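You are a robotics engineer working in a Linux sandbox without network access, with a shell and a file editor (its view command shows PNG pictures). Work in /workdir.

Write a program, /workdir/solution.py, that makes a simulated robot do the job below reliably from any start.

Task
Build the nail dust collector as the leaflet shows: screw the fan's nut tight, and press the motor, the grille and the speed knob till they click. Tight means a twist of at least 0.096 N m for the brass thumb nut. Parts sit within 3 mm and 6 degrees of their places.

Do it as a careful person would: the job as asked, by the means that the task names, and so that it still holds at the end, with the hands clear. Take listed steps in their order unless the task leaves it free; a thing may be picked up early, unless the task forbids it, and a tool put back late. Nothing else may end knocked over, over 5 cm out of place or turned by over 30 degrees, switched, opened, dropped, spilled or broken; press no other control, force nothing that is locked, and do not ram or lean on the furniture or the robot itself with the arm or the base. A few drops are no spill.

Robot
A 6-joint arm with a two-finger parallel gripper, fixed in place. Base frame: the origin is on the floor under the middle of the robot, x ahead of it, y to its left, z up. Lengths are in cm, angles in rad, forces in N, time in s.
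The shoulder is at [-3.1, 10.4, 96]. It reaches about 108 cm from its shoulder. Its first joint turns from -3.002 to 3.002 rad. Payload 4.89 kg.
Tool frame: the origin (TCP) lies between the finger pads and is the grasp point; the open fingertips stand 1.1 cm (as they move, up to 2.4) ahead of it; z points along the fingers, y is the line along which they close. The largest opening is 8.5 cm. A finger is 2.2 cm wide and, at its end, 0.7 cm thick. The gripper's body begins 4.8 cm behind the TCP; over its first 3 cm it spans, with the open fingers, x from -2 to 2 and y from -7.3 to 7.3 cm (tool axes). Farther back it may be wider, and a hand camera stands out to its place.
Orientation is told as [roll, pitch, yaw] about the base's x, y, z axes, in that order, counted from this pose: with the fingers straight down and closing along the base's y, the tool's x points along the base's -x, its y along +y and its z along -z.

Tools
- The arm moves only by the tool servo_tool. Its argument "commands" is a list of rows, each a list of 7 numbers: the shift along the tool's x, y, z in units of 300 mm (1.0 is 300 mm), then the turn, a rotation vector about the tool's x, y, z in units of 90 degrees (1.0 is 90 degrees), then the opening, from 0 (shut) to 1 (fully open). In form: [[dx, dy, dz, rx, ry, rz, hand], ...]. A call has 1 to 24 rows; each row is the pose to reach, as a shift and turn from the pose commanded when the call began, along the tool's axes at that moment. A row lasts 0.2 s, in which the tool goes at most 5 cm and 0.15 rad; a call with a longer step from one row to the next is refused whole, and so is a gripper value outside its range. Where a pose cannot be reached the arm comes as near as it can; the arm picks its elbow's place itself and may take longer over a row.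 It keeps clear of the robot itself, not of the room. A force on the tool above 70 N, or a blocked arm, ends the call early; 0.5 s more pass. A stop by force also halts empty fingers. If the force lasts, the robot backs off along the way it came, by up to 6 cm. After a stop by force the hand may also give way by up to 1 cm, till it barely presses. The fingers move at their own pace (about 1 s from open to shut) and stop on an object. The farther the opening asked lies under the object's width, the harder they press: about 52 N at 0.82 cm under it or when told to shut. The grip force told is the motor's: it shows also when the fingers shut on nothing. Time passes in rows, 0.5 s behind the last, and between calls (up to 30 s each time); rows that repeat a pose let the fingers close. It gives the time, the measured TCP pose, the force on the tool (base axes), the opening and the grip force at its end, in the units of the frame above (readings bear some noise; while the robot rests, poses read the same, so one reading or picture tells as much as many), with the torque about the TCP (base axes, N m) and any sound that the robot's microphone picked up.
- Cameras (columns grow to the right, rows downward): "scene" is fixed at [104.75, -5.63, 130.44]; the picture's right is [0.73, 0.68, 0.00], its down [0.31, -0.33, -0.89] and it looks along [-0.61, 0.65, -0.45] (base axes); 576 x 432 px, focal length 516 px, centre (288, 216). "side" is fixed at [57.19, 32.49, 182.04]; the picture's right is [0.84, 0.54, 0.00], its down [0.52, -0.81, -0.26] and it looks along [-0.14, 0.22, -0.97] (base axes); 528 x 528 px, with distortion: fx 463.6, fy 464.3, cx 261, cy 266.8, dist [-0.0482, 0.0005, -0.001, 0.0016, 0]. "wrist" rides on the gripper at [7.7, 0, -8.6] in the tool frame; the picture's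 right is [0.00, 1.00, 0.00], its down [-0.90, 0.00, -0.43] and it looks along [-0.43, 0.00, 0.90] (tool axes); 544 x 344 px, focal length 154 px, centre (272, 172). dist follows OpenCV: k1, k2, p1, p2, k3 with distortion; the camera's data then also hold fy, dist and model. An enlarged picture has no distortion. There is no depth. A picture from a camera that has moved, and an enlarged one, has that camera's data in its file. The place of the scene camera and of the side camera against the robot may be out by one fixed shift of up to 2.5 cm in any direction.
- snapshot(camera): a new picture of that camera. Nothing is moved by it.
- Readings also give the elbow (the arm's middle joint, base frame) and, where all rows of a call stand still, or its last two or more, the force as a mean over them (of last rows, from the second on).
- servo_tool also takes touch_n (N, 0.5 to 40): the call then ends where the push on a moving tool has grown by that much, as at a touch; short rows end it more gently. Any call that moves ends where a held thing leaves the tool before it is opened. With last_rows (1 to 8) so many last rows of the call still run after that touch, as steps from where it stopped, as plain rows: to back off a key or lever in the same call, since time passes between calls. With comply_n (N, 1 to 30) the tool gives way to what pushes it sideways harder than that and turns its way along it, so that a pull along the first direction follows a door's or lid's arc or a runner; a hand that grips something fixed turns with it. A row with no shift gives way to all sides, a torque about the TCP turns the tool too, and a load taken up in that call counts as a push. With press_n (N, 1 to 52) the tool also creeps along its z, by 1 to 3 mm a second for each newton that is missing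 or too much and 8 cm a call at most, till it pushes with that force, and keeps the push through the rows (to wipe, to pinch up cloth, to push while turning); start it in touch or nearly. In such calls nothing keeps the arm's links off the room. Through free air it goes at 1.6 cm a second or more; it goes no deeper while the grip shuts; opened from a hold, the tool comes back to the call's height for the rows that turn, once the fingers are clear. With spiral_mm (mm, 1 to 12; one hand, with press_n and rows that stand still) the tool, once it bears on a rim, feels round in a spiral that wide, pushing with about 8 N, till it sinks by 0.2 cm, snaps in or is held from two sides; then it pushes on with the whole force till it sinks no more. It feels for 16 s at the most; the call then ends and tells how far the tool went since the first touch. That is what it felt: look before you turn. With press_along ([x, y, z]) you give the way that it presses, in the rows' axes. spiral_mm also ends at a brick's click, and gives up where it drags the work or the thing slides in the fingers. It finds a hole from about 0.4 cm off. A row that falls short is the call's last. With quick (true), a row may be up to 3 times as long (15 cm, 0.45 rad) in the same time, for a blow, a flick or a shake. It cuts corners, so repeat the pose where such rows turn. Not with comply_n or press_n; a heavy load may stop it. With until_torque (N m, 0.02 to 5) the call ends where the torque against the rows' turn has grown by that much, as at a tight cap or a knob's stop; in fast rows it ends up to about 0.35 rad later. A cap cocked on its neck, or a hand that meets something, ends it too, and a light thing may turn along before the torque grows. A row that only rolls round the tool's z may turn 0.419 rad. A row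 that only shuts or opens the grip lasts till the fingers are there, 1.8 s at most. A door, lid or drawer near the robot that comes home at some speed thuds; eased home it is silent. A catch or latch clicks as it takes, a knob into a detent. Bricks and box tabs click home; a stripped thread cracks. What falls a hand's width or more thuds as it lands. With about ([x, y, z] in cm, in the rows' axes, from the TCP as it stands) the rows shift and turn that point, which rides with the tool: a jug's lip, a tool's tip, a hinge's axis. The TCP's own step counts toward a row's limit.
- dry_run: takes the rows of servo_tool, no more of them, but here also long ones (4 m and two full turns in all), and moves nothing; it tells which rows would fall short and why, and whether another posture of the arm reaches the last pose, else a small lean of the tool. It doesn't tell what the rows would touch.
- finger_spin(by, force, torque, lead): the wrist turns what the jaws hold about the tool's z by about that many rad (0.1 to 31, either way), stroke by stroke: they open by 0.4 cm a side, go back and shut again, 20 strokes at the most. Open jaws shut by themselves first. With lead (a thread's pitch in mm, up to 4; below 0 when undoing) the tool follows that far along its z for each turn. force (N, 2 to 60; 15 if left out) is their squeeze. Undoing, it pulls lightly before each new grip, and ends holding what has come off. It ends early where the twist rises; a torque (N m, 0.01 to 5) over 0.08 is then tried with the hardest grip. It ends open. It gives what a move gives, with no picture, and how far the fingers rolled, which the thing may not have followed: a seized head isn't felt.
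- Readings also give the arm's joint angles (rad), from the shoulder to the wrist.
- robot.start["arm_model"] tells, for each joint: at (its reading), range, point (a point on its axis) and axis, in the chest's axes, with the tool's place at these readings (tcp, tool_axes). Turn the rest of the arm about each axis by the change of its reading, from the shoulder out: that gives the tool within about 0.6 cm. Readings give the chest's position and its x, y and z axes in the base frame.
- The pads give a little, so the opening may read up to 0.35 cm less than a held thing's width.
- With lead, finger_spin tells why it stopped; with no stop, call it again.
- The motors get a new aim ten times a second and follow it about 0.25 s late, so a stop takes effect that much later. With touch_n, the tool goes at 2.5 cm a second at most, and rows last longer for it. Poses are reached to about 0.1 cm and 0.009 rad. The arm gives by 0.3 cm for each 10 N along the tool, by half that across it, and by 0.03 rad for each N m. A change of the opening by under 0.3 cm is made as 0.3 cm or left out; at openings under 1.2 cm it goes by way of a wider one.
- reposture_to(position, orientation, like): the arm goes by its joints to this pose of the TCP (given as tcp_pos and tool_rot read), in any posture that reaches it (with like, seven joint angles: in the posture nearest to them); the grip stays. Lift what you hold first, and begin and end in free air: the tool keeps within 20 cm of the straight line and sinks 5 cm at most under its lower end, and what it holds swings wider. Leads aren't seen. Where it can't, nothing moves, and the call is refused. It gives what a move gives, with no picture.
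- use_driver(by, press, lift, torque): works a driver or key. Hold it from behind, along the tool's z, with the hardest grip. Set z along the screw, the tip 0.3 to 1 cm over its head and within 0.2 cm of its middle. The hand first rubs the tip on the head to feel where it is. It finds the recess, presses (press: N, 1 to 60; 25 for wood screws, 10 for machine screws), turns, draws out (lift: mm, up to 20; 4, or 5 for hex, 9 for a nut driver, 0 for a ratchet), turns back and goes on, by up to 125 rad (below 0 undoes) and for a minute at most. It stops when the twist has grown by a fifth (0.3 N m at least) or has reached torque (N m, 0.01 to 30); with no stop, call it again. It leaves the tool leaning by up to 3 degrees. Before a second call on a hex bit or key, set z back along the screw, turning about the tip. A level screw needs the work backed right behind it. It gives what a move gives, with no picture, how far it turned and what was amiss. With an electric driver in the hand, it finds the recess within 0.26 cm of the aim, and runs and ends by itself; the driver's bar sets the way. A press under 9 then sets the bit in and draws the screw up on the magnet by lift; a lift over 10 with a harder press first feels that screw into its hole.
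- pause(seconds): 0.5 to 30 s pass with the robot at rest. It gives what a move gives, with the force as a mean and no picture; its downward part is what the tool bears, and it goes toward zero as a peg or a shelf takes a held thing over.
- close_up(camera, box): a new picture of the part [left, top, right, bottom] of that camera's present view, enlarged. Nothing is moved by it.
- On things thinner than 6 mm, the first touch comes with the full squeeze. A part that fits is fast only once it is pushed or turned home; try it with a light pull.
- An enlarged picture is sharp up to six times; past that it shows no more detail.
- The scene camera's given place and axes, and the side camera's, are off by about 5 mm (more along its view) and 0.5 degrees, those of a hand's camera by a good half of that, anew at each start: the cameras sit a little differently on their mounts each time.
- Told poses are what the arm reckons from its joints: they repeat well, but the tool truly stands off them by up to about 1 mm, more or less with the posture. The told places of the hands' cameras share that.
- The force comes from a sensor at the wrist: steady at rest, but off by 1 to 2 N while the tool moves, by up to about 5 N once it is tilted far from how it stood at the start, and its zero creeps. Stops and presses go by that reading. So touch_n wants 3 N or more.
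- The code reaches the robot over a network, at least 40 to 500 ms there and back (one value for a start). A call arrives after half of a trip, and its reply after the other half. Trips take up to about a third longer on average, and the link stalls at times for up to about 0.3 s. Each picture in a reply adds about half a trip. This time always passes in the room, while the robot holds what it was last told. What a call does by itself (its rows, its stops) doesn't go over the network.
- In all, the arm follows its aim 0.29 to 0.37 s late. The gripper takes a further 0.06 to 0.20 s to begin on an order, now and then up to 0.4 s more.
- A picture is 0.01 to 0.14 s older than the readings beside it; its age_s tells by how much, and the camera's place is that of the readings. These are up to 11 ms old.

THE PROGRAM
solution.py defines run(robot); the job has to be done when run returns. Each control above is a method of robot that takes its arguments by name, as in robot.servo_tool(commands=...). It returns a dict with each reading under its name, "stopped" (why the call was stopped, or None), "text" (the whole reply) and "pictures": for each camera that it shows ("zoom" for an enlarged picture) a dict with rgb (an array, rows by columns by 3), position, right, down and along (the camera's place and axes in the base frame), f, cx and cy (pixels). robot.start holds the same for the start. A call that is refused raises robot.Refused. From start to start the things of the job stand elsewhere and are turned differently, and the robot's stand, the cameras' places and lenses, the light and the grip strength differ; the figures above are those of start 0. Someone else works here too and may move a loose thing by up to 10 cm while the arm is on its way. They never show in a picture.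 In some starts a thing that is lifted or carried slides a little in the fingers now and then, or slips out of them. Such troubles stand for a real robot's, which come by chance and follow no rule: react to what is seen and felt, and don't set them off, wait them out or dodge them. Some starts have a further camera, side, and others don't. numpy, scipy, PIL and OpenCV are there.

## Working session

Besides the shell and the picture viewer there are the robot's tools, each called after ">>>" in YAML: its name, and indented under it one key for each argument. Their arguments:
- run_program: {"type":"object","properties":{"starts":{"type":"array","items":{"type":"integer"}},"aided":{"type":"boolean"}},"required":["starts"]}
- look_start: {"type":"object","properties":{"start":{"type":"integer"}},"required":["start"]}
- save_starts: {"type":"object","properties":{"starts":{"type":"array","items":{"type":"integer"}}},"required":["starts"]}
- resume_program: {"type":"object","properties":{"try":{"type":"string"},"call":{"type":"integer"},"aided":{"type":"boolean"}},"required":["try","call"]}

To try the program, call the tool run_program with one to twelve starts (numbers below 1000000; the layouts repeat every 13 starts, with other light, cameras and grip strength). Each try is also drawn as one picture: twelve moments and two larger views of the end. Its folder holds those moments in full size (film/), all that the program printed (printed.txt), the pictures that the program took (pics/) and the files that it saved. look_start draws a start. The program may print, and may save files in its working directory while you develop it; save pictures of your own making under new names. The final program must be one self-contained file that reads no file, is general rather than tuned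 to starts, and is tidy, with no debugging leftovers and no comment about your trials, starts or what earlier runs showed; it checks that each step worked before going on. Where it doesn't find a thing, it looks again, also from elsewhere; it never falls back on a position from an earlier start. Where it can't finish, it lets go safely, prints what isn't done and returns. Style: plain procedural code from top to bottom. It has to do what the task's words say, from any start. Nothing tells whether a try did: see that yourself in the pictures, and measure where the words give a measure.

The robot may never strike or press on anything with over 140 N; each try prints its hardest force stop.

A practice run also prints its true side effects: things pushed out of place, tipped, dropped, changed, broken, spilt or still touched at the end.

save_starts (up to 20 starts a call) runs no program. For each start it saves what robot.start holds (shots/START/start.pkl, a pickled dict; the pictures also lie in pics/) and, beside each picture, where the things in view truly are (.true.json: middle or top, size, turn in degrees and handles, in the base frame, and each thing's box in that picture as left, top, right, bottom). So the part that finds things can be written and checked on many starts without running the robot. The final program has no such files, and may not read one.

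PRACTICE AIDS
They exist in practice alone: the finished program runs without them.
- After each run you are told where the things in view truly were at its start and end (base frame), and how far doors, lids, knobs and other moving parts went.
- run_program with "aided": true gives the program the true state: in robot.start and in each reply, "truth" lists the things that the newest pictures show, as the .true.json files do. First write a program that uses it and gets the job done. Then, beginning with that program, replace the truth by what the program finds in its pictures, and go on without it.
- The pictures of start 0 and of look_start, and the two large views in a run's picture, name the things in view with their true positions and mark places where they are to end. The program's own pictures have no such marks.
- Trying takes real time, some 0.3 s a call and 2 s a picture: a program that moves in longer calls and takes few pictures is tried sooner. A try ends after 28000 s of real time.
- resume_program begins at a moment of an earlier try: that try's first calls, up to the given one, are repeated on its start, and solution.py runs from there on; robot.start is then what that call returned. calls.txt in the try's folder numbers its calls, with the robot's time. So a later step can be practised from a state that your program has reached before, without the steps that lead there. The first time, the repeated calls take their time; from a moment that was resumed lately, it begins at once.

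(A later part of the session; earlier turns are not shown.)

```bash
cd /workdir && cat src/c_arm.py src/d_vision.py
```

```text
# ---------------------------------------------------------------- moving the arm

FULL_OPENING = 8.5


def arm_lengths(arm_model, chest):
    """The arm's measures, from the axes of its joints."""
    points = np.array(arm_model["point"] + [arm_model["tcp"]]) + chest
    sideways = np.array(arm_model["axis"][1])
    spans = [points[j] - points[i] for i, j in ((1, 3), (3, 4), (5, 6))]
    upper, fore, wrist = (length(span - sideways * (span @ sideways)) for span in spans)
    hand = abs((points[7] - points[5]) @ np.array(arm_model["tool_axes"][2]))
    return {"base": points[0], "upper": upper, "fore": fore, "hand": hand,
            "wrist": abs(spans[2] @ np.array(arm_model["axis"][5])),
            "offset": (points[5] - points[0]) @ sideways}


def posture(job, tool):
    """How the arm stands at a tool pose: spare reach, the turn of the last joint, points of the wrist."""
    arm = job["arm"]
    wrist = tool[:3, 3] - arm["hand"] * tool[:3, 2]
    span = wrist - arm["base"]
    bearing = np.arctan2(span[1], span[0]) - np.arcsin(min(1, arm["offset"] / np.hypot(*span[:2])))
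    sideways = heading(bearing + np.pi / 2)
    across = np.cross(tool[:3, 2], sideways)
    outward = unit(across)
    knuckle = wrist - arm["wrist"] * outward
    fore_end = knuckle - arm["offset"] * sideways
    roll = np.arctan2(tool[:3, 1] @ outward, -tool[:3, 0] @ outward)
    return {"spare": arm["upper"] + arm["fore"] - length(fore_end - arm["base"]), "roll": roll,
            "bearing": bearing, "bend": length(across), "links": np.array([wrist, knuckle, fore_end])}


def bearing_of(job, point):
    """The direction from the robot to a point."""
    span = point[:2] - job["arm"]["base"][:2]
    return np.arctan2(span[1], span[0])


def within_reach(job, tool, spare=1.0):
    """The pose, drawn in toward the robot as far as the arm's length requires."""
    inward = -heading(bearing_of(job, tool[:3, 3]))
    for _ in range(4):
        tool = shifted(tool, inward * max(0, spare - posture(job, tool)["spare"]))
    return tool


def record(job, reply):
    """Keeps what a reply tells about the hand, and counts by their sounds the catches that hold."""
    job["tool"] = pose(reply["tcp_pos"], Rotation.from_euler("xyz", reply["tool_rot"]).as_matrix() @ FINGERS_DOWN)
    job["width"] = reply["gripper_width"]
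    heard = " ".join(line for line in reply["text"].splitlines() if line.startswith("heard"))
    job["catches"] += ("snap" in heard or "click" in heard) - ("pop" in heard)
    return reply


def send(job, poses, **options):
    """Leads the tool through poses, reckoned from where it stands, with the opening in job["grip"]."""
    back = inverse(job["tool"])
    rows = []
    for step in poses:
        step = back @ step
        row = [*step[:3, 3] / 30, *rotvec(step[:3, :3]) / (np.pi / 2), min(1, job["grip"] / FULL_OPENING)]
        rows.append([float(value) for value in row])
    return record(job, job["robot"].servo_tool(commands=rows, **options))


def attitude(job, tool):
    """The tool's tilt and its yaw, counted so that the last joint stays within its range."""
    tilt = tilt_to(-tool[:3, 2])
    level = rot(*-tilt) @ tool[:3, :3] @ FINGERS_DOWN
    bearing = posture(job, tool)["bearing"]
    return np.array([tilt[0], tilt[1], bearing + wrap(np.arctan2(level[1, 0], level[0, 0]) - bearing)])


def path(job, stops, pace):
    """Poses a row apart that lead through the stops. The last step is short, so that the arm lands exactly."""
    poses, start = [], job["tool"]
    for stop in stops:
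        first, last = attitude(job, start), attitude(job, stop)
        way, turn = length(stop[:3, 3] - start[:3, 3]), length(last[:2] - first[:2]) + abs(last[2] - first[2])
        count = max(1, int(np.ceil(max(way / pace, turn / 0.135))))
        shares = list(np.arange(1, count + 1) / count)
        ending = 1 / max(way / 0.35, turn / 0.03, 1)
        if stop is stops[-1] and ending < 0.6 / count:
            shares.insert(-1, 1 - ending)
        for share in shares:
            tilt_x, tilt_y, yaw = first + share * (last - first)
            poses.append(pose(start[:3, 3] + share * (stop[:3, 3] - start[:3, 3]),
                              rot(tilt_x, tilt_y) @ rot(z=yaw) @ FINGERS_DOWN))
        start = stop
    return poses


def move(job, *stops, pace=3.5, **options):
    """Moves in straight lines through the stops. Tells whether it got there without being stopped."""
    poses = [within_reach(job, step, 0.2) for step in path(job, stops, pace)]
    while poses:
        count = len(poses) if len(poses) <= 21 else 18
        batch, poses = poses[:count], poses[count:]
        reply = send(job, batch, **options)
        if reply["stopped"] or "out of reach" in reply["text"]:
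            return False
    return True


def set_grip(job, width):
    job["grip"] = width
    return send(job, [job["tool"]] * 3)


# ---------------------------------------------------------------- pictures and edge fitting

CAMERA_MOUNT = pose((7.63, 0, -8.64), rot(y=-0.4447) @ rot(z=np.pi / 2))


def colours(rgb):
    level = np.log(cv2.GaussianBlur(rgb.astype(np.float32), (0, 0), 0.9) + 25)
    red, green, blue = level[..., 0], level[..., 1], level[..., 2]
    return np.dstack([(red + green + blue) / 6, red - blue, (red + blue) / 2 - green])


def view_of(picture):
    axes = np.array([picture["right"], picture["down"], picture["along"]]).T
    return {"camera": pose(picture["position"], Rotation.from_matrix(axes).as_matrix()), "f": picture["f"],
            "centre": np.array([picture["cx"], picture["cy"]]) - 0.5,
            "rgb": picture["rgb"], "colours": colours(picture["rgb"]), "blockers": []}


def camera_of(job, view):
    return view["tool"] @ job["mount"] if "tool" in view else view["camera"]


def project(job, view, points):
    seen = into(camera_of(job, view), points)
    return view["centre"] + view["f"] * seen[..., :2] / np.maximum(seen[..., 2:], 1e-3)


def sight_lines(job, view, pixels):
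    flat = (np.asarray(pixels, float) - view["centre"]) / view["f"]
    return np.concatenate([flat, np.ones_like(flat[..., :1])], -1) @ camera_of(job, view)[:3, :3].T


def photo(job, points):
    """A picture from the hand camera, enlarged so that it just holds the points."""
    lens = job["robot"].start["pictures"]["wrist"]
    size = np.array(lens["rgb"].shape[1::-1])
    whole = {"tool": job["tool"], "f": lens["f"], "centre": np.array([lens["cx"], lens["cy"]])}
    pixels = np.clip(project(job, whole, points), 0, size)
    half = size * np.clip((np.ptp(pixels, axis=0) / size).max(), 1 / 5.9, 1) / 2
    middle = np.clip((pixels.min(0) + pixels.max(0)) / 2, half, size - half)
    box = [int(round(value)) for value in (*(middle - half), *(middle + half))]
    view = view_of(job["robot"].close_up(camera="wrist", box=box)["pictures"]["zoom"])
    view["tool"] = pose(job["tool"][:3, 3], view["camera"][:3, :3] @ CAMERA_MOUNT[:3, :3].T)
    view["blockers"] = [(view["tool"], hand_model(job["width"]))]
    return view


def around(centre, radius, height=0.0):
    """Points that enclose an upright cylinder."""
    rim = circle(radius, 0)[0] + centre
    return np.vstack([rim, rim + height * UP])


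def slab_span(starts, ways, low, high):
    """Where lines enter and leave the space between two bounds."""
    ways = np.where(np.abs(ways) < 1e-9, 1e-9, ways)
    first, second = (low - starts) / ways, (high - starts) / ways
    return np.minimum(first, second), np.maximum(first, second)


def hidden(shape, points, eye, skin=0.02):
    """Which points the solids of a model hide from the eye."""
    ways, result = eye - points, np.zeros(len(points), bool)
    for low, high in shape["blocks"]:
        enter, leave = slab_span(points, ways, low + skin, high - skin)
        result |= np.maximum(enter.max(1), 0) < np.minimum(leave.min(1), 1)
    for radius, low, high, centre, _ in shape["drums"]:
        enter, leave = slab_span(points[:, 2], ways[:, 2], low + skin, high - skin)
        off, flat = points[:, :2] - centre, ways[:, :2]
        a, b = (flat ** 2).sum(1) + 1e-12, (off * flat).sum(1)
        root = np.sqrt(np.maximum(b * b - a * ((off ** 2).sum(1) - (radius - skin) ** 2), 0))
        result |= np.maximum(np.maximum(enter, (-b - root) / a), 0) < np.minimum(np.minimum(leave, (root - b) / a), 1)
    return result


def hidden_by_housing(housing, points, eye):
    points, eye = into(housing, points), into(housing, eye)
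    outside = hidden({"blocks": [HOUSING_BOX], "drums": []}, points, eye, 0.1)
    inside = np.zeros(len(points), bool)
    for z, radius in ((0, WELL_RADIUS - 0.15), (LEDGE, LEDGE_RADIUS - 0.1)):
        share = (z - points[:, 2:]) / np.maximum(eye[2] - points[:, 2:], 1e-6)
        inside |= (points[:, 2] < z - 0.2) & (length((points + share * (eye - points))[:, :2]) > radius)
    return np.where(length(points[:, :2]) < WELL_RADIUS, inside, outside)


def visible_edges(shape, eye):
    """Place, direction, way out and tone of the edge samples that face the eye, in the model's frame."""
    edges = shape["edges"]
    facing_a = ((eye - edges[:, :3]) * edges[:, 9:12]).sum(1) > 0
    facing_b = ((eye - edges[:, :3]) * edges[:, 12:15]).sum(1) > 0
    tones = np.where((facing_a & facing_b)[:, None], edges[:, 18:21], edges[:, 15:18])
    bulge = unit(np.cross(eye - edges[:, :3], edges[:, 3:6]))
    bulge *= edges[:, 21:] * np.sign((bulge * edges[:, 6:9]).sum(1, keepdims=True))
    rows = [np.hstack([edges[:, :3] + bulge, edges[:, 3:9], tones])[(facing_a | facing_b) & np.isfinite(tones[:, 0])]]
    for radius, low, high, centre, tone in shape["drums"]:
        toward = eye[:2] - centre
        spread = np.arccos(min(1, radius / max(length(toward), 1e-6)))
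        heights = np.linspace(low, high, int(4 + 2.5 * (high - low)))[1:-1]
        for side in (1, -1):
            out = heading(np.arctan2(toward[1], toward[0]) + side * spread)
            flank = np.tile([*(centre + radius * out[:2]), 0, *UP, *out, *tone], (len(heights), 1))
            flank[:, 2] = heights
            rows.append(flank)
    rows = np.vstack(rows)
    return rows[~hidden(shape, rows[:, :3], eye)]


def find_edges(view, pixels, normals, tones, reach):
    """Looks along the normals for the edge of each tone. Gives how far off it lies and how strong it is."""
    step = max(1.0, reach / 12)
    offsets = np.arange(-np.ceil(reach / step) - 2, np.ceil(reach / step) + 3) * step
    profile = 0
    for aside in (-1.5, 0, 1.5):
        spots = (pixels + aside * normals[:, ::-1] * (1, -1))[:, None] + offsets[:, None] * normals[:, None]
        profile = profile + cv2.remap(view["colours"], spots.astype(np.float32), None, cv2.INTER_LINEAR,
                                      borderMode=cv2.BORDER_REPLICATE) / 3
    change = (profile[:, 2:] - profile[:, :-2]) / 2
    strength = np.where(tones.any(1)[:, None], np.maximum((change * tones[:, None]).sum(2), 0), length(change))
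    inner, offsets = strength[:, 1:-1], offsets[2:-2]
    peaks = (inner >= strength[:, :-2]) & (inner > strength[:, 2:])
    merit = np.where(peaks, np.sqrt(inner), 0) * np.exp(-(offsets / reach) ** 2)
    row, best = np.arange(len(pixels)), merit.argmax(1)
    before, top, after = strength[row, best], strength[row, best + 1], strength[row, best + 2]
    fraction = np.clip(0.5 * (before - after) / np.minimum(before - 2 * top + after, -1e-9), -0.5, 0.5)
    return offsets[best] + step * fraction, np.where(merit.max(1) > 0, top, 0)


def match_edges(job, view, shape, frame, reach):
    """Compares a model with a picture. For each edge sample in view: its miss in pixels, its weight,
    and how it moves with the model's pose and with the camera's."""
    camera = camera_of(job, view)
    eye = camera[:3, 3]
    edges = visible_edges(shape, into(frame, eye))
    points = out_of(frame, edges[:, :3])
    pixels = project(job, view, points)
    keep = ((pixels > 3) & (pixels < np.array(view["rgb"].shape[1::-1]) - 4)).all(1)
    for other_frame, other in view["blockers"]:
        keep &= ~hidden(other, into(other_frame, points), into(other_frame, eye))
    if "housing" in job:
        keep &= ~hidden_by_housing(frame if shape is HOUSING else job["housing"], points, eye)
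    if keep.sum() < 4:
        return np.zeros(0), np.zeros(0), np.zeros((0, 12))
    edges, points, pixels = edges[keep], points[keep], pixels[keep]
    seen = into(camera, points)
    turn = frame[:3, :3].T @ camera[:3, :3]
    planes = np.cross(seen, edges[:, 3:6] @ turn)
    planes *= np.sign((planes * (edges[:, 6:9] @ turn)).sum(1) + 1e-12)[:, None]
    planes /= np.maximum(length(planes[:, :2]), 1e-9)[:, None]
    scale = view["f"] / seen[:, 2:]
    reach = max(2.5, reach * scale.mean())
    miss, strength = find_edges(view, pixels, planes[:, :2], edges[:, 9:], reach)
    weight = np.clip(strength / 0.012 - 0.5, 0, 1) / (1 + (miss / max(0.8, reach / 4)) ** 2)
    slope = planes * scale
    in_base = slope @ camera[:3, :3].T
    return miss, weight, np.hstack([in_base, np.cross(points - frame[:3, 3], in_base), -slope, np.cross(slope, seen)])


def fit(job, views, shape, frame, spread, reaches, mount_spread=None):
    """Fits a model's pose to pictures, looking ever less far for its edges. Spread tells how sure the first
    guess is (shifts and turns along the base's axes). With mount_spread, the camera's mount is fitted too.
    Gives the pose and the share of the edges that were found where they belong."""
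    sureness = 1 / np.maximum(np.r_[spread, mount_spread or [0] * 6], 1e-6) ** 2
    total, quality = np.zeros(12), 0.0
    for reach in reaches:
        normal, pull, found = np.diag(sureness), -sureness * total, []
        for view in views:
            miss, weight, slopes = match_edges(job, view, shape, frame, reach)
            found.append((weight > 0.1) * np.exp(-(miss / 2) ** 2))
            weight = weight * 30 / (30 + len(miss))
            normal, pull = normal + slopes.T @ (slopes * weight[:, None]), pull + slopes.T @ (miss * weight)
        step = np.linalg.solve(normal, pull)
        total += step
        frame = pose(frame[:3, 3] + step[:3], rot(*step[3:6]) @ frame[:3, :3])
        if mount_spread:
            job["mount"] = job["mount"] @ pose(step[6:9], rot(*step[9:]))
        found = np.concatenate(found)
        quality = found.sum() / max(len(found), 20)
    return frame, quality
```

```bash
cd /workdir && cat src/e_finding.py src/f_planning.py
```

```text
# ---------------------------------------------------------------- finding the housing

COARSE = [0.8, 0.6, 0.4, 0.3, 0.2]
FINE = [0.3, 0.2, 0.14, 0.1, 0.07, 0.05]


def dark_rings(job, view):
    """Where the well would be for each dark outline that is a level circle on a bright ground."""
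    brightness, eye, centres = view["colours"][..., 0], camera_of(job, view)[:3, 3], []
    contrast = cv2.dilate(brightness, np.ones((25, 25), np.uint8)) - brightness
    for limit in (0.12, 0.2, 0.3, 0.42):
        for contour in cv2.findContours((contrast > limit).astype(np.uint8), cv2.RETR_LIST, cv2.CHAIN_APPROX_NONE)[0]:
            hull = cv2.convexHull(contour)[:, 0]
            lines = sight_lines(job, view, hull)
            if len(hull) < 12 or unit(lines)[:, 2].max() > -0.2:
                continue
            flat = lines[:, :2] / -lines[:, 2:]
            middle = np.linalg.lstsq(np.c_[2 * flat, np.ones(len(flat))], (flat ** 2).sum(1), rcond=None)[0][:2]
            radii = length(flat - middle)
            depth = WELL_RADIUS / radii.mean()
            centre = eye + depth * np.array([*middle, -1])
            if radii.std() < 0.07 * radii.mean() and 40 < centre[2] and length(centre[:2]) < 125:
                if all(length(centre - other) > 2 for other in centres):
                    centres.append(centre)
    return centres


def housing_in(job, view):
    """The pose of the housing in one picture, or None."""
    best, merit = None, 0.65
    level = view["colours"][..., 0]
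    for centre in dark_rings(job, view):
        rim = project(job, view, around(centre, WELL_RADIUS + 0.8)).astype(np.float32)
        if np.median(cv2.remap(level, rim[None], None, cv2.INTER_NEAREST)) < np.percentile(level, 99) - 0.25:
            continue
        for yaw in np.arange(24) * np.pi / 12:
            frame, quality = fit(job, [view], HOUSING_FACE, pose(centre, rot(z=yaw)), [3, 3, 3, 0, 0, 0.15],
                                 [1.2, 0.8, 0.5, 0.3])
            if quality > merit:
                best, merit = frame, quality
    return best


def hover(job, point, height, turn=0.0):
    """The tool pose with the fingers straight down, this high over a point or as near as the arm gets."""
    return within_reach(job, pose(point + height * UP, rot(z=bearing_of(job, point) + turn) @ FINGERS_DOWN), 2)


def wide_photo(job):
    return photo(job, out_of(job["tool"] @ job["mount"], [(-9, -9, 1), (9, 9, 1)]))


def housing_hints(job):
    """Rough poses of the housing, first from the fixed cameras, then from a sweep with the hand camera."""
    for camera in ("scene", "side"):
        if camera in job["robot"].start["pictures"]:
            yield housing_in(job, view_of(job["robot"].snapshot(camera=camera)["pictures"][camera]))
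    ahead, level = bearing_of(job, job["tool"][:3, 3]), max(job["tool"][2, 3], 108)
    for turn in (0, 0.4, -0.4, -0.8, 0.8):
        move(job, hover(job, job["arm"]["base"] * (1, 1, 0) + 58 * heading(ahead + turn), level))
        yield housing_in(job, wide_photo(job))


def feel_height(job):
    """Touches the housing's top with the shut fingers, and corrects its height and the camera's by what is felt."""
    job["grip"] = 0
    tool = hover(job, out_of(job["housing"], FLAT_SPOT), tip_reach(0))
    move(job, shifted(tool, 3.5 * UP))
    move(job, shifted(tool, 2 * UP), pace=0.5)
    touched = not move(job, shifted(tool, -2 * UP), pace=0.25, touch_n=4)
    error = job["tool"][2, 3] - tool[2, 3]
    job["housing"], job["mount"] = shifted(job["housing"], error * UP), shifted(job["mount"], -error * UP)
    move(job, shifted(job["tool"], 4 * UP), pace=1)
    return touched


def find_housing(job):
    """Finds the housing, and measures it and the camera's mount by turning the hand over the well."""
    for hint in housing_hints(job):
        if hint is None:
            continue
        over = hover(job, hint[:3, 3], 17)
        move(job, pose((*over[:2, 3], max(over[2, 3], job["tool"][2, 3])), over[:3, :3]), over)
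        frame = housing_in(job, photo(job, around(hint[:3, 3], 17)))
        if frame is None:
            continue
        views = []
        for height, turn, radius in ((13, 0.8, 12), (13, -0.8, 12), (5, -1.5, 7.5), (5, 0, 7.5), (5, 1.5, 7.5)):
            move(job, hover(job, frame[:3, 3], height, turn))
            views.append(photo(job, around(frame[:3, 3], radius)))
        job["housing"] = frame
        job["housing"], quality = fit(job, views, HOUSING, frame, [1, 1, 1, 0, 0, 0.05], COARSE + FINE,
                                      mount_spread=[0.3, 0.3, 0.3, 0.01, 0.01, 0.01])
        if quality > 0.6 and feel_height(job):
            return True
        del job["housing"]
        job["mount"], job["grip"] = CAMERA_MOUNT, FULL_OPENING
    return False


# ---------------------------------------------------------------- finding the parts

SURVEYS = [[(-21, -11, 17), (0, -12, 17), (21, -11, 17)],
           [(27, -17, 22), (16, 4, 20), (0, 5, 15), (-16, 4, 20), (-27, -17, 22)]]
CELL = 0.25
GRID = np.dstack(np.meshgrid(np.arange(-46, 46, CELL), np.arange(-27.25, 18, CELL)))
GROUND = ((0.04, 0, 0), (0.25, 0.12, 0.06))
COPPER = ((0, 0.3, 0.03), (0.2, 0.1, 0.06))

# Each part's colour against the board's, its spread, and rings (inner and outer radius, weight) that tell
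# where the colour is and is not. The large parts come first.
LOOKS = {
    "wheel": ((0.09, -0.95, 0), (0.3, 0.3, 0.2), [(0, 5.2, 1), (5.8, 7, -1)]),
    "filter": ((-0.03, -0.48, -0.34), (0.2, 0.2, 0.12), [(0, 1.7, 1), (5.6, 6.2, 0.5), (2.6, 5, -1)]),
    "grille": ((0.06, 0.12, 0.1), (0.25, 0.15, 0.05), [(0, 6.5, 1), (7, 8, -1)]),
    "pad": ((0.2, -0.08, 0.24), (0.2, 0.15, 0.07), [(0, 7.5, 3), (7.8, 9, -3)]),
    "guard": ((-0.3, -0.3, 0.04), (0.13, 0.13, 0.08), [(0, 1.2, 0.4), (5.4, 6, 1), (6.4, 7.2, -1)]),
    "nut": ((0, 0.55, -0.2), (0.3, 0.2, 0.1), [(0, 1.1, 1), (1.7, 2.6, -1)]),
    "knob": ((-0.27, -0.31, 0.03), (0.11, 0.1, 0.08), [(0, 1.1, 1), (1.7, 2.6, -1)]),
    "motor": ((-0.12, -0.25, 0.03), (0.35, 0.13, 0.08), [(0, 1.7, 1), (2.8, 3.8, -1)]),
}


def survey_views(job, stations):
    """Pictures of the board and the table round it, with the hand at these places over the housing's frame."""
    views, job["grip"] = [], FULL_OPENING
    for station in stations:
        point = out_of(job["housing"], station)
        turn = wrap(np.arctan2(job["housing"][1, 1], job["housing"][0, 1]) - bearing_of(job, point))
        travel(job, hover(job, point, 0, np.clip(turn, -2.3, 2.3)))
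        field = [(station[0] + x, y, -6) for x in (-26, 26) for y in (-30, 14)]
        views.append(photo(job, out_of(job["housing"], field)))
    return views


def ground_level(job, spots):
    """The height of what lies under these spots of the housing's frame."""
    on_board = box_gap(spots, *job["board"][:, :2]) < 0
    level = np.where(box_gap(spots, *HOUSING_BOX[:, :2]) < 0, 0, job["board"][on_board.astype(int), 2])
    level = np.where(box_gap(spots, *RECESS_BOX[:, :2]) < 0, RECESS_BOX[0, 2], level)
    filled = PARTS[job["fitted"][-1]]["fills"] if job["fitted"] else WELL_FLOOR
    return np.where(length(spots) < LEDGE_RADIUS, filled, level)


def colour_map(job, view):
    """The colours just over the spots of the grid, less the board's own, and which of them the picture shows."""
    spots = GRID.reshape(-1, 2)
    local = np.c_[spots, ground_level(job, spots) + 0.9]
    points, eye = out_of(job["housing"], local), camera_of(job, view)[:3, 3]
    pixels = project(job, view, points)
    seen = ((pixels > 0) & (pixels < np.array(view["rgb"].shape[1::-1]) - 1)).all(1)
    seen &= ~hidden_by_housing(job["housing"], points, eye)
    for frame, shape in view["blockers"]:
        seen &= ~hidden(shape, into(frame, points), into(frame, eye))
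    column, row = np.where(seen[:, None], pixels + 0.5, 0).astype(int).T
    found = view["colours"][row, column]
    return found - np.median(found[seen & (np.abs(local[:, 2] - job["board"][1, 2] - 0.9) < 0.1)], 0), seen


def likeness(maps, colour, spread, rings):
    """How much of a colour there is in these rings round each spot of the grid, weighted and summed."""
    total = sum(seen * np.exp(-length((found - colour) / spread) ** 2 / 2) for found, seen in maps)
    share = (total / np.maximum(sum(seen for _, seen in maps), 1)).reshape(GRID.shape[:2])
    radius = length(np.dstack(np.mgrid[-40:41, -40:41]) * CELL)
    masks = [((inner <= radius) & (radius < outer), weight) for inner, outer, weight in rings]
    kernel = sum(mask * weight / mask.sum() for mask, weight in masks)
    return cv2.filter2D(share, -1, kernel, borderType=cv2.BORDER_CONSTANT).ravel()


def likely_spots(job, maps, name, near=None):
    """The places in the housing's frame where the colours look most like this part, with their merit.
    It is expected on the bare board or table, or else on any ground near a given spot."""
    spots, size = GRID.reshape(-1, 2), PARTS[name]["half"][0]
    merit = likeness(maps, *LOOKS[name])
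    if near is None:
        merit *= 0.1 + likeness(maps, *GROUND, [(size + 1, size + 2, 1)])
    else:
        merit *= np.exp(-(length(spots - near) / 16) ** 2)
    if name == "motor":
        merit *= 8 * np.sqrt(np.abs(likeness(maps, *COPPER, [(0, 2, 1)])))
    points = out_of(job["housing"], np.c_[spots, ground_level(job, spots) + 0.9])
    for other, frame in job["places"].items():
        if other != name and other not in job["fitted"]:
            merit[part_gap(other, frame, points) < 0.5] *= 0.3
    best = []
    for _ in range(3):
        best.append((spots[merit.argmax()], merit.max()))
        merit[length(spots - best[-1][0]) < size + 2] = -1
    return [(spot, value) for spot, value in best if value > 0.4 * max(best[0][1], 0.05) or near is not None]


def attitudes(name):
    """The ways in which a part is apt to stand, lean or lie."""
    def round_about(count, tilt, roll=0.0):
        return [rot(z=2 * np.pi * step / count) @ rot(y=tilt) @ rot(z=roll) for step in range(count)]
    return {"motor": round_about(12, 0)[:3] + round_about(12, np.pi / 2) + round_about(12, 1.7, np.pi / 4),
            "nut": round_about(1, 0) + round_about(6, 0.65) + round_about(8, np.pi / 2)[:4],
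            "knob": round_about(1, 0) + round_about(8, np.pi / 2)[:4],
            "pad": round_about(24, 0)[:12]}.get(name, round_about(1, 0))


def refit(job, name, views, frame, shift, turn, reaches=FINE):
    """Fits a part that lies within about this shift and turn of a pose. A fit below the ground is worth nothing."""
    frame, quality = fit(job, views, MODELS[name], frame, [shift] * 3 + [turn] * 3, reaches)
    middle = into(job["housing"], middle_of(name, frame))
    return frame, quality * (middle[2] > ground_level(job, middle[None, :2])[0] - 0.6)


def resting_pose(job, name, spot, axes):
    """The pose of a part that has these axes and touches the ground, with its middle over a spot."""
    place = spot - axes[:2, 2] * PARTS[name]["height"] * 0.4
    outline = part_points(name) @ axes.T
    return job["housing"] @ pose((*place, (ground_level(job, place + outline[:, :2]) - outline[:, 2]).max()), axes)


def middle_of(name, frame):
    return out_of(frame, 0.4 * PARTS[name]["height"] * UP)


def best_fits(tries, count):
    return sorted(tries, key=lambda result: -result[1])[:count]


def recognise(job, name, views, spot):
    """The pose of a part that lies in a usual way near a spot of the housing's frame, and the fit's quality."""
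    tries = [fit(job, views, MODELS[name], resting_pose(job, name, spot, axes), [1, 1, 0.3, 0.1, 0.1, 0.2],
                 [1.2] + COARSE) for axes in attitudes(name)]
    return best_fits([refit(job, name, views, frame, 0.5, 0.15, COARSE[2:] + FINE)
                      for frame, _ in best_fits(tries, 4)], 1)[0]


def recognise_fallen(job, name, views, spot):
    """The same for a part that may have come to rest in any way. Tries many poses and varies the best ones."""
    random, size, tries = np.random.default_rng(0), PARTS[name]["half"][0], []
    tilts = (0, 0, 0.3, 0.6, 0.9, 1.2) if size > 4 else (0, 0.6, 1.3, np.pi / 2, np.pi / 2, 1.9)
    for tilt in tilts * 40:
        axes = rot(z=random.uniform(0, 2 * np.pi)) @ rot(y=tilt) @ rot(z=random.uniform(0, 2 * np.pi))
        guess = resting_pose(job, name, spot + random.normal(0, 0.4 + 0.25 * size, 2), axes)
        tries.append(refit(job, name, views, guess, 1, 0.2, [1.2, 0.8, 0.6, 0.4, 0.3]))
    for _ in range(2):
        tries = best_fits(tries, 8)
        for frame, _ in tries * 5:
            guess = frame @ pose(random.normal(0, 0.5, 3), rot(*random.normal(0, 0.15, 3)))
            tries.append(refit(job, name, views, guess, 1, 0.2, COARSE))
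    return best_fits([refit(job, name, views, frame, 0.5, 0.15) for frame, _ in best_fits(tries, 4)], 1)[0]


def survey(job, stations, wanted, near):
    """Looks over the board and notes where each loose part lies. Yields the possible poses of the wanted part:
    first the usual ones, then those that it may have taken in a fall near a spot of the housing's frame."""
    views = survey_views(job, stations)
    maps, candidates = [colour_map(job, view) for view in views], {}
    for name in LOOKS:
        if name not in job["fitted"]:
            found = [(*recognise(job, name, views, spot), merit) for spot, merit in likely_spots(job, maps, name)]
            found = sorted((item for item in found if item[1] > 0.3), key=lambda item: -item[1] - item[2])
            candidates[name] = [item[0] for item in found]
            if found:
                job["places"][name] = found[0][0]
    yield from candidates[wanted]
    found = [recognise_fallen(job, wanted, views, spot) for spot, _ in likely_spots(job, maps, wanted, near)]
    yield from (frame for frame, _ in best_fits(found, 3))
# ---------------------------------------------------------------- choosing grips

SPARE_OPENING = 1.2


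def hand_points(width):
    """Points on the outside of the hand, in tool axes. The first eighteen are the fingers' ends."""
    half, tip = width / 2, tip_reach(width)
    back = np.r_[0, 0.65, np.arange(1.5, 12, 0.7)]
    levels = (0, 0.65, 3.5, 4.3, 8.6 + 0.2 * width)
    breadth = np.interp(back, levels, (half + 0.75, half + 1.45, half + 1.45, half + 3.2, 6.3 + width / 10))
    depth = np.interp(back, (3.5, 4.3, 6), (1.1, 1.4, 2))
    tips = [(x, y, tip) for x in (-1.1, 0, 1.1) for y in (-half, half)]
    sides = [(x * d, y * b, tip - h) for h, d, b in zip(back, depth, breadth) for x in (-1, 0, 1) for y in (-1, 1)]
    boxes = [(x, y, z) for x in (-5.5, 7.0, 8.8, 10.5) for y in (-2, 0, 2) for z in (-8.0, -12.4)]
    return np.vstack([tips, sides, boxes, circle(3.9, -9.9)[0][::3], circle(4.2, -16)[0][::3]])


def part_points(name, margin=0.0):
    """Points that enclose a part, in its own frame."""
    half, height = np.add(PARTS[name]["half"], margin), PARTS[name]["height"]
    if len(half) == 1:
        return around(np.zeros(3), half[0], height)
    return np.array([(x * half[0], y * half[1], z) for x in (-1, 1) for y in (-1, 1) for z in (0, height)])


def box_gap(points, low, high):
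    beyond = np.maximum(low - points, points - high)
    return length(np.maximum(beyond, 0)) + np.minimum(beyond.max(1), 0)


def part_gap(name, frame, points):
    """How far points are from the outline of a part."""
    half, points = PARTS[name]["half"], into(frame, points)
    if len(half) == 1:
        points = np.stack([length(points[:, :2]), 0 * points[:, 0], points[:, 2]], 1)
    corner = np.array([half[0], half[-1], 0])
    return box_gap(points, -corner, corner + PARTS[name]["height"] * UP)


def room_gap(job, points, skip):
    """How far points are from the housing, the other parts and the space behind them, where the leaflet stands."""
    local = into(job["housing"], points)
    well = np.where(local[:, 2] > LEDGE, WELL_RADIUS, LEDGE_RADIUS) - length(local[:, :2])
    gaps = [np.max([box_gap(local, *HOUSING_BOX), well, -box_gap(local, *RECESS_BOX)], 0),
            np.maximum(16.5 + 0.25 * local[:, 2] - local[:, 1], local[:, 2] - 21)]
    for name, frame in job["places"].items():
        if name != skip and (name not in job["fitted"] or name in ("grille", "knob")):
            gaps.append(part_gap(name, frame, points))
    return np.min(gaps, 0)


def floor_gap(job, points):
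    """How far points are from the board and the table."""
    local = into(job["housing"], points)
    return np.minimum(box_gap(local, *job["board"]), local[:, 2] - job["board"][0, 2])


def effort(job, tool, outline, skip):
    """How awkward a tool pose is: infinite where the arm cannot get there or the hand has no room."""
    stance = posture(job, tool)
    if stance["spare"] < 1.5 or abs(stance["roll"]) > 2.7 or stance["bend"] < 0.55:
        return np.inf
    points = np.vstack([out_of(tool, outline), stance["links"]])
    room, floor = room_gap(job, points, skip), floor_gap(job, points)
    gap = min(room[:-3].min(), floor[18:-3].min(), room[-3:].min() - 7.5, floor[-3:].min() - 7.5)
    if gap < 0.25 or floor[:18].min() < 0.12:
        return np.inf
    return 0.1 * stance["roll"] ** 2 + 1 / gap + 1 / stance["spare"] + (1 - stance["bend"])


def grip_pose(point, width, beyond, yaw, lean, roll=0.0):
    """A hand whose fingertips reach a little beyond a point. A positive lean lowers the camera."""
    axes = rot(z=yaw) @ rot(x=roll) @ rot(y=-lean) @ FINGERS_DOWN
    return pose(point + (beyond - tip_reach(width)) * axes[:, 2], axes)


def fitting_grips(name, frame):
    """Grips over a part's top with which it can be fitted, as (awkwardness, tool pose, width).
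    The pad is taken near an end, where the fingers have room beside the grille."""
    part, grips = PARTS[name], []
    yaws = (0, np.pi) if name == "pad" else np.arange(24) * np.pi / 12
    most = {"motor": 0, "nut": 0, "wheel": 1, "pad": 2}.get(name, 6)
    offsets = {"nut": [(0, 0), (0, 0.15), (0, 0.3)], "pad": [(-5.1, 0), (5.1, 0)]}.get(name, [(0, 0)])
    for lean in sorted(0.12 * np.arange(-most, most + 1), key=abs):
        sine = abs(np.sin(lean))
        for aside, higher in offsets:
            point = np.array([aside, 0, part["tips"] + higher + 1.1 * sine + 0.8 * sine * np.cos(lean)])
            grips += [(5 * (sine + higher), frame @ grip_pose(point, part["width"], 0.8 * sine, yaw, lean),
                       part["width"]) for yaw in yaws]
    return grips


def lies_on_side(name, frame):
    return PARTS[name]["half"][0] < 4 and slant(frame) > 0.9


def lying_frame(frame):
    """A frame whose x runs along the axis of a lying part, and whose y is level."""
    return pose(frame[:3, 3], rot(z=np.arctan2(frame[1, 2], frame[0, 2])) @ rot(y=slant(frame) - np.pi / 2))


def upending_grips(name, frame):
    """Grips of a part that lies on its side, leaning toward its top so that it can be stood up."""
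    part, frame, grips = PARTS[name], lying_frame(frame), []
    for yaw, way in ((np.pi, 1), (0, -1)):
        for lean in (0.5, 0.58, 0.66, 0.9, 1.0):
            point = np.array([part["tips"] + 1.1 * np.cos(lean), 0, 0.45 - part["half"][0] + 1.1 * np.sin(lean)])
            grips.append((0, frame @ grip_pose(point, part["width"], 0, yaw, way * lean), part["width"]))
    return grips


def shifting_grips(name, frame):
    """Any grips that are good enough to take a part out of a tight spot."""
    part = PARTS[name]
    if lies_on_side(name, frame):
        frame = lying_frame(frame)
        holds = [((0.44 * part["height"], 0, 0), part["width"], yaw) for yaw in (0, np.pi)]
        holds += [((0.5 * part["height"], 0, 0), part["height"], yaw) for yaw in (np.pi / 2, -np.pi / 2)]
    else:
        yaws = (0, np.pi) if name == "pad" else np.arange(12) * np.pi / 6
        holds = [((0, 0, part["tips"] + 0.6), part["width"], yaw) for yaw in yaws]
    leans, rolls = ((0,), (0,)) if part["half"][-1] > 4 else ((-0.6, -0.3, 0, 0.3, 0.6), (-0.32, -0.16, 0, 0.16, 0.32))
    return [(1.5 * abs(lean) + 2 * abs(roll) + 3 * (0.6 - beyond) + abs(aside) + (width != part["width"]),
             frame @ grip_pose(point + aside * heading(yaw), width, beyond, yaw, lean, roll), width)
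            for point, width, yaw in holds for lean in leans for roll in rolls
            for beyond, aside in ((0.6, 0), (0.25, 0), (0.6, 0.4), (0.6, -0.4))]


def seats(job, name):
    """The poses that a part may have when it is fitted."""
    part = PARTS[name]
    return [job["housing"] @ pose(part["seat"], rot(z=2 * np.pi * way / part["ways"])) for way in range(part["ways"])]


def rests(job, name, axes):
    """Poses on free spots of the board, with these axes turned about the vertical in all ways."""
    (left, front, _), (right, back, top) = job["board"]
    outline = part_points(name) @ axes.T
    reach = min(length(outline[:, :2]).max(), 6.5)
    spots = out_of(job["housing"], [(x, y, top - outline[:, 2].min())
                                    for x in np.arange(left + reach + 1, right - reach - 1, 2)
                                    for y in np.arange(front + reach + 1, back - reach - 1, 2)])
    room = room_gap(job, spots, name) - reach
    inland = -box_gap(into(job["housing"], spots)[:, :2], *job["board"][:, :2])
    merit = np.minimum(room, 7) + 0.7 * np.minimum(inland, 7) - 0.5 * np.maximum(length(spots[:, :2]) - 80, 0)
    chosen = []
    for index in np.argsort(-merit):
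        if room[index] > 1.5 and len(chosen) < 10 and all(length(spots[index] - spot) > 3.5 for spot in chosen):
            chosen.append(spots[index])
    return [pose(spot, rot(z=yaw) @ axes) for spot in chosen for yaw in np.arange(12) * np.pi / 6]


def best_goal(job, name, held, width, goals):
    """Among the poses that a held part may be put in, the one that suits the arm best, and its awkwardness."""
    outline, back = hand_points(width + 0.9), inverse(held)
    costs = [effort(job, goal @ back, outline, name) for goal in goals]
    return (goals[np.argmin(costs)], min(costs)) if goals else (None, np.inf)


def best_grip(job, name, frame, grips, goals):
    """The grip with which a part is best taken to one of the goals, as (tool pose, width), or None."""
    outlines = {width: hand_points(width + SPARE_OPENING) for width in {grip[2] for grip in grips}}
    costs = [cost + 3 * abs(tool[2, 1]) + effort(job, tool, outlines[width], name) for cost, tool, width in grips]
    best, least = None, np.inf
    for index in np.argsort(costs)[:120]:
        if costs[index] + 1.0 >= least:
            break
        _, tool, width = grips[index]
        total = costs[index] + best_goal(job, name, inverse(tool) @ frame, width, goals)[1]
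        if total < least:
            best, least = (tool, width), total
    return best


def plan(job, name):
    """What to do next with a loose part: fit it, stand it up or take it to a free spot.
    Gives the grip (None if there is none), the poses it may go to, and whether those are its seat."""
    frame = job["places"][name]
    lying = lies_on_side(name, frame)
    next_grips = upending_grips if lying else fitting_grips
    goals = rests(job, name, np.eye(3)) if lying else seats(job, name)
    grip = best_grip(job, name, frame, next_grips(name, frame), goals)
    if grip is not None:
        return grip, goals, not lying
    outline = hand_points(PARTS[name]["width"] + SPARE_OPENING)
    goals = [rest for rest in rests(job, name, lying_frame(frame)[:3, :3].T @ frame[:3, :3] if lying else np.eye(3))
             if name != "pad" and not lying
             or effort(job, next_grips(name, rest)[1][1], outline, name) < 1.0]
    return best_grip(job, name, frame, shifting_grips(name, frame), goals), goals, False
```

```bash
cd /workdir && cat src/g_handling.py src/h_job.py
```

```text
# ---------------------------------------------------------------- looking closely, picking and placing

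CARRY_HEIGHT = 3.3


def safe_height(job, tool, load):
    """The least height at which a tool pose clears all that may be under the hand, its load and the wrist.
    A load is kept low over the board, and is only raised near the housing and the leaflet."""
    outline = hand_points(job["width"]) if load is None else np.vstack([hand_points(job["width"]), load])
    points = into(job["housing"], np.vstack([out_of(tool, outline), posture(job, tool)["links"]]))
    radii = np.r_[np.zeros(len(outline)), [6] * 3]
    high = (box_gap(points[:, :2], *HOUSING_BOX[:, :2]) < 4 + radii) | (points[:, 1] > 14) | (load is None)
    lack = np.where(high, 0, BOARD_BOX[1, 2]) + CARRY_HEIGHT + radii - points[:, 2]
    return tool[2, 3] + max(0, lack.max())


def travel(job, goal, load=None):
    """Goes to a tool pose in one arch over everything on the way. Load: points of a held part, in tool axes."""
    steps = [job["tool"]] + path(job, [goal], 3.0)
    heights = [safe_height(job, step, load) for step in steps]
    heights = np.minimum(np.maximum.accumulate(heights), np.maximum.accumulate(heights[::-1])[::-1])
    stops = [within_reach(job, shifted(step, (height - step[2, 3]) * UP), 0.5) for step, height in zip(steps, heights)]
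    if load is None:
        return move(job, *stops, goal)
    return move(job, *stops) and move(job, goal, pace=0.5, touch_n=12)


def look_from_two_sides(job, centre, radius, height):
    """Two pictures of a place, from sides where the housing hides it least."""
    top, options = max(centre[2] + 10.5, job["housing"][2, 3] + CARRY_HEIGHT + 1.5), []
    for higher in range(0, 40, 4):
        for turn in np.arange(-8, 9) * 0.3 if len(options) < 3 else ():
            tool = hover(job, np.array([*centre[:2], top]), higher, turn)
            eye = (tool @ job["mount"])[:3, 3]
            hidden_share = hidden_by_housing(job["housing"], around(centre, min(radius, 2), 1), eye).mean()
            if effort(job, tool, hand_points(FULL_OPENING), None) < np.inf:
                options.append((4 * hidden_share + 0.05 * abs(turn), eye, tool))
    pairs = [(first[0] + second[0] - min(length(first[1] - second[1]), 10) / 10, first[2], second[2])
             for index, first in enumerate(options) for second in options[:index]]
    tools = min(pairs, key=lambda pair: pair[0])[1:]
    job["grip"], views = FULL_OPENING, []
    for tool in sorted(tools, key=lambda tool: length(rotvec(tool[:3, :3] @ job["tool"][:3, :3].T))):
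        travel(job, tool)
        views.append(photo(job, around(centre, radius, height)))
    return views


def look_closely(job, name, guess):
    """Measures a part that is thought to have about this pose, and notes it. Tells whether it is there."""
    part = PARTS[name]
    for _ in range(3):
        outline = out_of(guess, part_points(name))
        foot = np.array([*middle_of(name, guess)[:2], outline[:, 2].min()])
        views = look_from_two_sides(job, foot, max(part["half"][0], part["height"] / 2) + 2, np.ptp(outline[:, 2]))
        spot = into(job["housing"], foot)[:2]
        tries = [refit(job, name, views, guess, 0.3, 0.1, COARSE[2:] + FINE), recognise(job, name, views, spot)]
        if best_fits(tries, 1)[0][1] < 0.65:
            tries.append(recognise_fallen(job, name, views, spot))
        guess, quality = best_fits(tries, 1)[0]
        if quality < 0.5:
            break
        if length(middle_of(name, guess)[:2] - foot[:2]) < 1.8:
            level = rot(*-tilt_to(guess[:3, 2])) if slant(guess) < 0.04 else np.eye(3)
            job["places"][name], job["views"] = pose(guess[:3, 3], level @ guess[:3, :3]), views
            return True
    return False


def locate(job, name):
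    """Measures a part where it was last seen. If it is not there, looks for it from more and more places."""
    near, last_seen = into(job["housing"], job["tool"][:3, 3])[:2], job["places"].pop(name, None)
    if last_seen is not None and look_closely(job, name, last_seen):
        return True
    return any(look_closely(job, name, guess) for stations in SURVEYS for guess in survey(job, stations, name, near))


def check_housing(job):
    """Measures the housing again, in case it has been moved on the board."""
    before = job["housing"]
    views = look_from_two_sides(job, before[:3, 3], 16, 0)
    for shifts, turns in (((0,), (0,)), (np.arange(-10, 11, 2), (-0.3, 0, 0.3))):
        guesses = [before @ pose((x, y, 0), rot(z=turn)) for x in shifts for y in shifts for turn in turns]
        tries = [fit(job, views, HOUSING_FACE, guess, [1, 1, 0, 0, 0, 0.1], [1.2] + COARSE) for guess in guesses]
        frame, quality = fit(job, views, HOUSING_FACE, best_fits(tries, 1)[0][0], [0.3, 0.3, 0, 0, 0, 0.02], FINE)
        if quality > 0.4:
            job["housing"], job["board"] = frame, job["board"] + into(frame, before[:3, 3])
            for name in job["fitted"]:
                job["places"][name] = frame @ inverse(before) @ job["places"][name]
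            return


def pick(job, name, tool, width):
    """Takes a part with this grip and lifts it a little. Gives its pose in the hand, or None."""
    frame = job["places"][name]
    job["grip"] = width + SPARE_OPENING
    above = out_of(frame, part_points(name))[:, 2].max() + 1.5 - out_of(tool, hand_points(job["grip"]))[:, 2].min()
    way_in = UP - tool[2, 1] * tool[:3, 1]
    start = shifted(tool, above * way_in / way_in[2])
    travel(job, start)
    view = photo(job, out_of(frame, part_points(name, 0.8)))
    seen, _ = refit(job, name, job["views"] + [view], frame, 0.1, 0.02)
    if refit(job, name, [view], seen, 0.05, 0.01, FINE[-3:])[1] < 0.3:
        return None
    tool, frame = (shifted(item, seen[:3, 3] - frame[:3, 3]) for item in (tool, frame))
    if not move(job, tool, pace=0.45, touch_n=6) and job["tool"][2, 3] < tool[2, 3] + 0.3:
        tool = shifted(job["tool"], 0.25 * UP)
        move(job, tool)
    if length(job["tool"][:3, 3] - tool[:3, 3]) < 0.3:
        held = inverse(job["tool"]) @ frame
        held[1, 3] -= (held[:3, 3] + held[:3, 2] * PARTS[name]["height"] / 2)[1]
        set_grip(job, width - 0.6 if name == "pad" else 0)
        if width - 0.5 < job["width"] < width + 1.0:
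            job["held width"] = job["width"]
            move(job, shifted(job["tool"], 2 * UP), pace=0.7)
            return held
        set_grip(job, width + SPARE_OPENING)
    move(job, start, pace=1)
    return None


def holding(job):
    return job["held width"] is not None and abs(job["width"] - job["held width"]) < 0.45


def pose_in_hand(job, name, held):
    """Measures how a part sits in the fingers, in case it has shifted."""
    view = photo(job, out_of(job["tool"] @ held, part_points(name, 1.0)))
    frame, quality = refit(job, name, [view], view["tool"] @ held, 0.25, 0.05, [0.5, 0.4] + FINE)
    return inverse(view["tool"]) @ frame if quality > 0.3 else held


def let_go(job):
    """Opens the fingers a little, if they hold something, and draws them off upward."""
    if holding(job):
        set_grip(job, job["held width"] + 0.9)
    job["held width"] = None
    move(job, shifted(job["tool"], 3 * UP), pace=1)


def press(job, force, **options):
    """Pushes down with this force. It aims a little toward the robot, since the arm gives outward under load."""
    way = unit(-UP - 0.14 * heading(bearing_of(job, job["tool"][:3, 3]))) if not options else -UP
    along = [float(value) for value in way @ job["tool"][:3, :3]]
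    return send(job, [job["tool"]] * 5, press_n=force, press_along=along, **options)


def press_till_click(job):
    before = job["catches"]
    for force in (20, 36, 52, 52):
        press(job, force)
        if job["catches"] > before:
            break
    press(job, 1)


def lower_onto(job, name, held, goals, entry):
    """Takes a held part to the best of the goals and lowers it there from this height until it touches.
    Gives its pose in the hand. It stops where it is if the part slips out."""
    goal = best_goal(job, name, held, job["width"], goals)[0]
    above = shifted(goal @ inverse(held), (entry + 0.8) * UP)
    if holding(job) and not travel(job, above, out_of(held, part_points(name))) and holding(job):
        move(job, shifted(job["tool"], UP), pace=0.5)
    if not holding(job):
        return held
    held = pose_in_hand(job, name, held)
    if PARTS[name]["ways"] > 4:
        turn = rotvec(goal[:3, :3] @ (job["tool"] @ held)[:3, :3].T)
        goal = pose(goal[:3, 3], rot(z=-turn[2]) @ goal[:3, :3])
    tool = goal @ inverse(held)
    if move(job, shifted(tool, (entry + 0.35) * UP), pace=0.5, touch_n=12):
        move(job, shifted(tool, -0.5 * UP), pace=0.25, touch_n=4)
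    return held




# ---------------------------------------------------------------- the job

SNAP_FITS = ("motor", "grille", "knob")
THREAD_TIP, THREAD_PITCH_MM, NUT_TORQUE = -1.34, 1.25, 0.2
TRIES = 12


def off_seat(job, name, frame):
    """How far a part is from its seat: sideways, in height and in angle."""
    local, ways = inverse(job["housing"]) @ frame, PARTS[name]["ways"]
    off = local[:3, 3] - PARTS[name]["seat"]
    yaw = wrap(ways * np.arctan2(local[1, 0], local[0, 0])) / ways if ways <= 4 else 0
    return length(off[:2]), off[2], np.hypot(slant(local), yaw)


def on_seat(job, name, frame, above=0.2):
    sideways, height, angle = off_seat(job, name, frame)
    return sideways < 0.25 and -0.3 < height < above and angle < 0.09


def start_thread(job, nut):
    """Gives the held nut its first turn about the shaft, under a light push."""
    axis, room = pose(nut[:3, 3]), 2.6 - posture(job, job["tool"])["roll"]
    turns = np.arange(0.13, min(room, 3.0), 0.13)
    send(job, [axis @ pose(axes=rot(z=-turn)) @ inverse(axis) @ job["tool"] for turn in turns], press_n=3)


def tighten(job):
    """Runs the nut down the thread, until a fresh grip meets the full twist at once. Tells whether it did."""
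    part = PARTS["nut"]
    centre = out_of(job["housing"], part["seat"])
    centre[2] = job["places"]["nut"][2, 3]
    for _ in range(7):
        tool = grip_pose(centre + 0.3 * UP, part["width"], 0, bearing_of(job, centre), 0)
        job["grip"] = part["width"] + 1.0
        if length(job["tool"][:3, 3] - tool[:3, 3]) > 1:
            travel(job, shifted(tool, 2 * UP))
        move(job, shifted(tool, 0.4 * UP), tool, pace=0.4, touch_n=6)
        reply = record(job, job["robot"].finger_spin(by=12.5, lead=THREAD_PITCH_MM, torque=NUT_TORQUE))
        turned, twisted = reply["fingers rolled"], "twist" in reply["text"]
        centre[2] -= turned / (2 * np.pi) * THREAD_PITCH_MM / 10
        if turned < 1.5:
            break
    move(job, shifted(job["tool"], 3 * UP), pace=1)
    job["places"]["nut"] = pose(centre)
    return twisted and turned < 1.5


def press_from_above(job, name):
    """Presses a part that sits on its seat home with the shut fingers."""
    top = out_of(job["places"][name], PARTS[name]["height"] * UP)
    job["grip"] = 0
    tools = [grip_pose(top, 0, 0, yaw, lean) for yaw in np.arange(12) * np.pi / 6 for lean in (0, 0.15, -0.15)]
    tool = min(tools, key=lambda tool: effort(job, tool, hand_points(0), name) + 5 * slant(tool @ pose(axes=FINGERS_DOWN)))
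    travel(job, shifted(tool, UP))
    move(job, shifted(tool, -0.5 * UP), pace=0.25, touch_n=4)
    press_till_click(job)
    move(job, shifted(job["tool"], 3 * UP), pace=1)


def catches_undone(job, names):
    """How many of the catches of these parts do not hold."""
    return sum(name in SNAP_FITS for name in names) - job["catches"]


def seat_held_part(job, name, held, goals):
    """Lowers a held part into its seat, feeling for the way in where it is blocked, and presses it home.
    Gives its pose in the hand, and whether it stayed blocked."""
    slack = THREAD_TIP - PARTS["nut"]["seat"][2] + 0.3 if name == "nut" else 0.35
    for _ in range(3):
        held = lower_onto(job, name, held, goals, PARTS[name]["entry"])
        for options in ({}, {"spiral_mm": 3}):
            if holding(job) and name != "nut":
                press(job, 7, **options)
            if not holding(job):
                return held, False
            if off_seat(job, name, job["tool"] @ held)[1] < slack:
                if name == "nut":
                    start_thread(job, job["tool"] @ held)
                elif catches_undone(job, job["fitted"] + [name]) > 0:
                    press_till_click(job)
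                return held, False
    return held, True


def handle(job, name):
    """Takes a loose part one step on: into its seat, or to a better place on the board.
    Its place is forgotten if it slips out or cannot be gripped, so that it is looked for anew."""
    grip, goals, to_seat = plan(job, name)
    if grip is None:
        del job["places"][name]
        return
    held, blocked = pick(job, name, *grip), False
    if held is None:
        return
    if to_seat:
        held, blocked = seat_held_part(job, name, held, goals)
    if blocked or not to_seat:
        held = lower_onto(job, name, held, rests(job, name, np.eye(3)) if blocked else goals, 1.0)
    job["places"][name] = job["tool"] @ held
    if not holding(job):
        del job["places"][name]
    let_go(job)
    if blocked:
        check_housing(job)


def install(job, name):
    """Fits one part and checks that it sits right. Tells whether it does."""
    tight = False
    for _ in range(TRIES):
        if not locate(job, name):
            return False
        frame = job["places"][name]
        if off_seat(job, name, frame)[0] < 1.5 and not on_seat(job, name, frame, 1.1):
            check_housing(job)
        if name == "nut" and on_seat(job, name, frame, 1.1):
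            if tight:
                return on_seat(job, name, frame, 0.3)
            tight = tighten(job)
        elif catches_undone(job, job["fitted"] + [name]) > 0 and name in SNAP_FITS and on_seat(job, name, frame, 0.45):
            press_from_above(job, name)
        elif on_seat(job, name, frame):
            return True
        else:
            handle(job, name)
    return False


def mend_catches(job):
    """Presses home again what was heard to pop out of its catch. Tells whether all catches hold."""
    for name in ("knob", "grille", "motor"):
        uncovered = name in job["fitted"] and (name != "motor" or "guard" not in job["fitted"])
        if uncovered and catches_undone(job, job["fitted"]) > 0:
            press_from_above(job, name)
    return catches_undone(job, job["fitted"]) <= 0


def build(job):
    if find_housing(job):
        for name in PARTS:
            if not install(job, name):
                return
            job["fitted"].append(name)
            if not mend_catches(job):
                return


def withdraw(job):
    """Sets down whatever the hand still holds, and takes the hand clear of the work."""
    if holding(job):
        move(job, shifted(job["tool"], -15 * UP), pace=0.4, touch_n=5)
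        let_go(job)
    move(job, within_reach(job, shifted(job["tool"], 12 * UP)))


def run(robot):
    job = {"robot": robot, "arm": arm_lengths(robot.start["arm_model"], robot.start["chest position"]),
           "mount": CAMERA_MOUNT, "board": BOARD_BOX, "grip": FULL_OPENING, "held width": None,
           "catches": 0, "places": {}, "fitted": []}
    record(job, robot.start)
    for step in (build, withdraw):
        try:
            step(job)
        except robot.Refused as refusal:
            print("The robot refused a call:", refusal)
    left = [part["label"] for name, part in PARTS.items() if name not in job["fitted"]]
    if catches_undone(job, job["fitted"]) > 0:
        left.append("a catch that has come undone")
    print("Not done: " + ", ".join(left) + "." if left else "The dust collector is built.")
```

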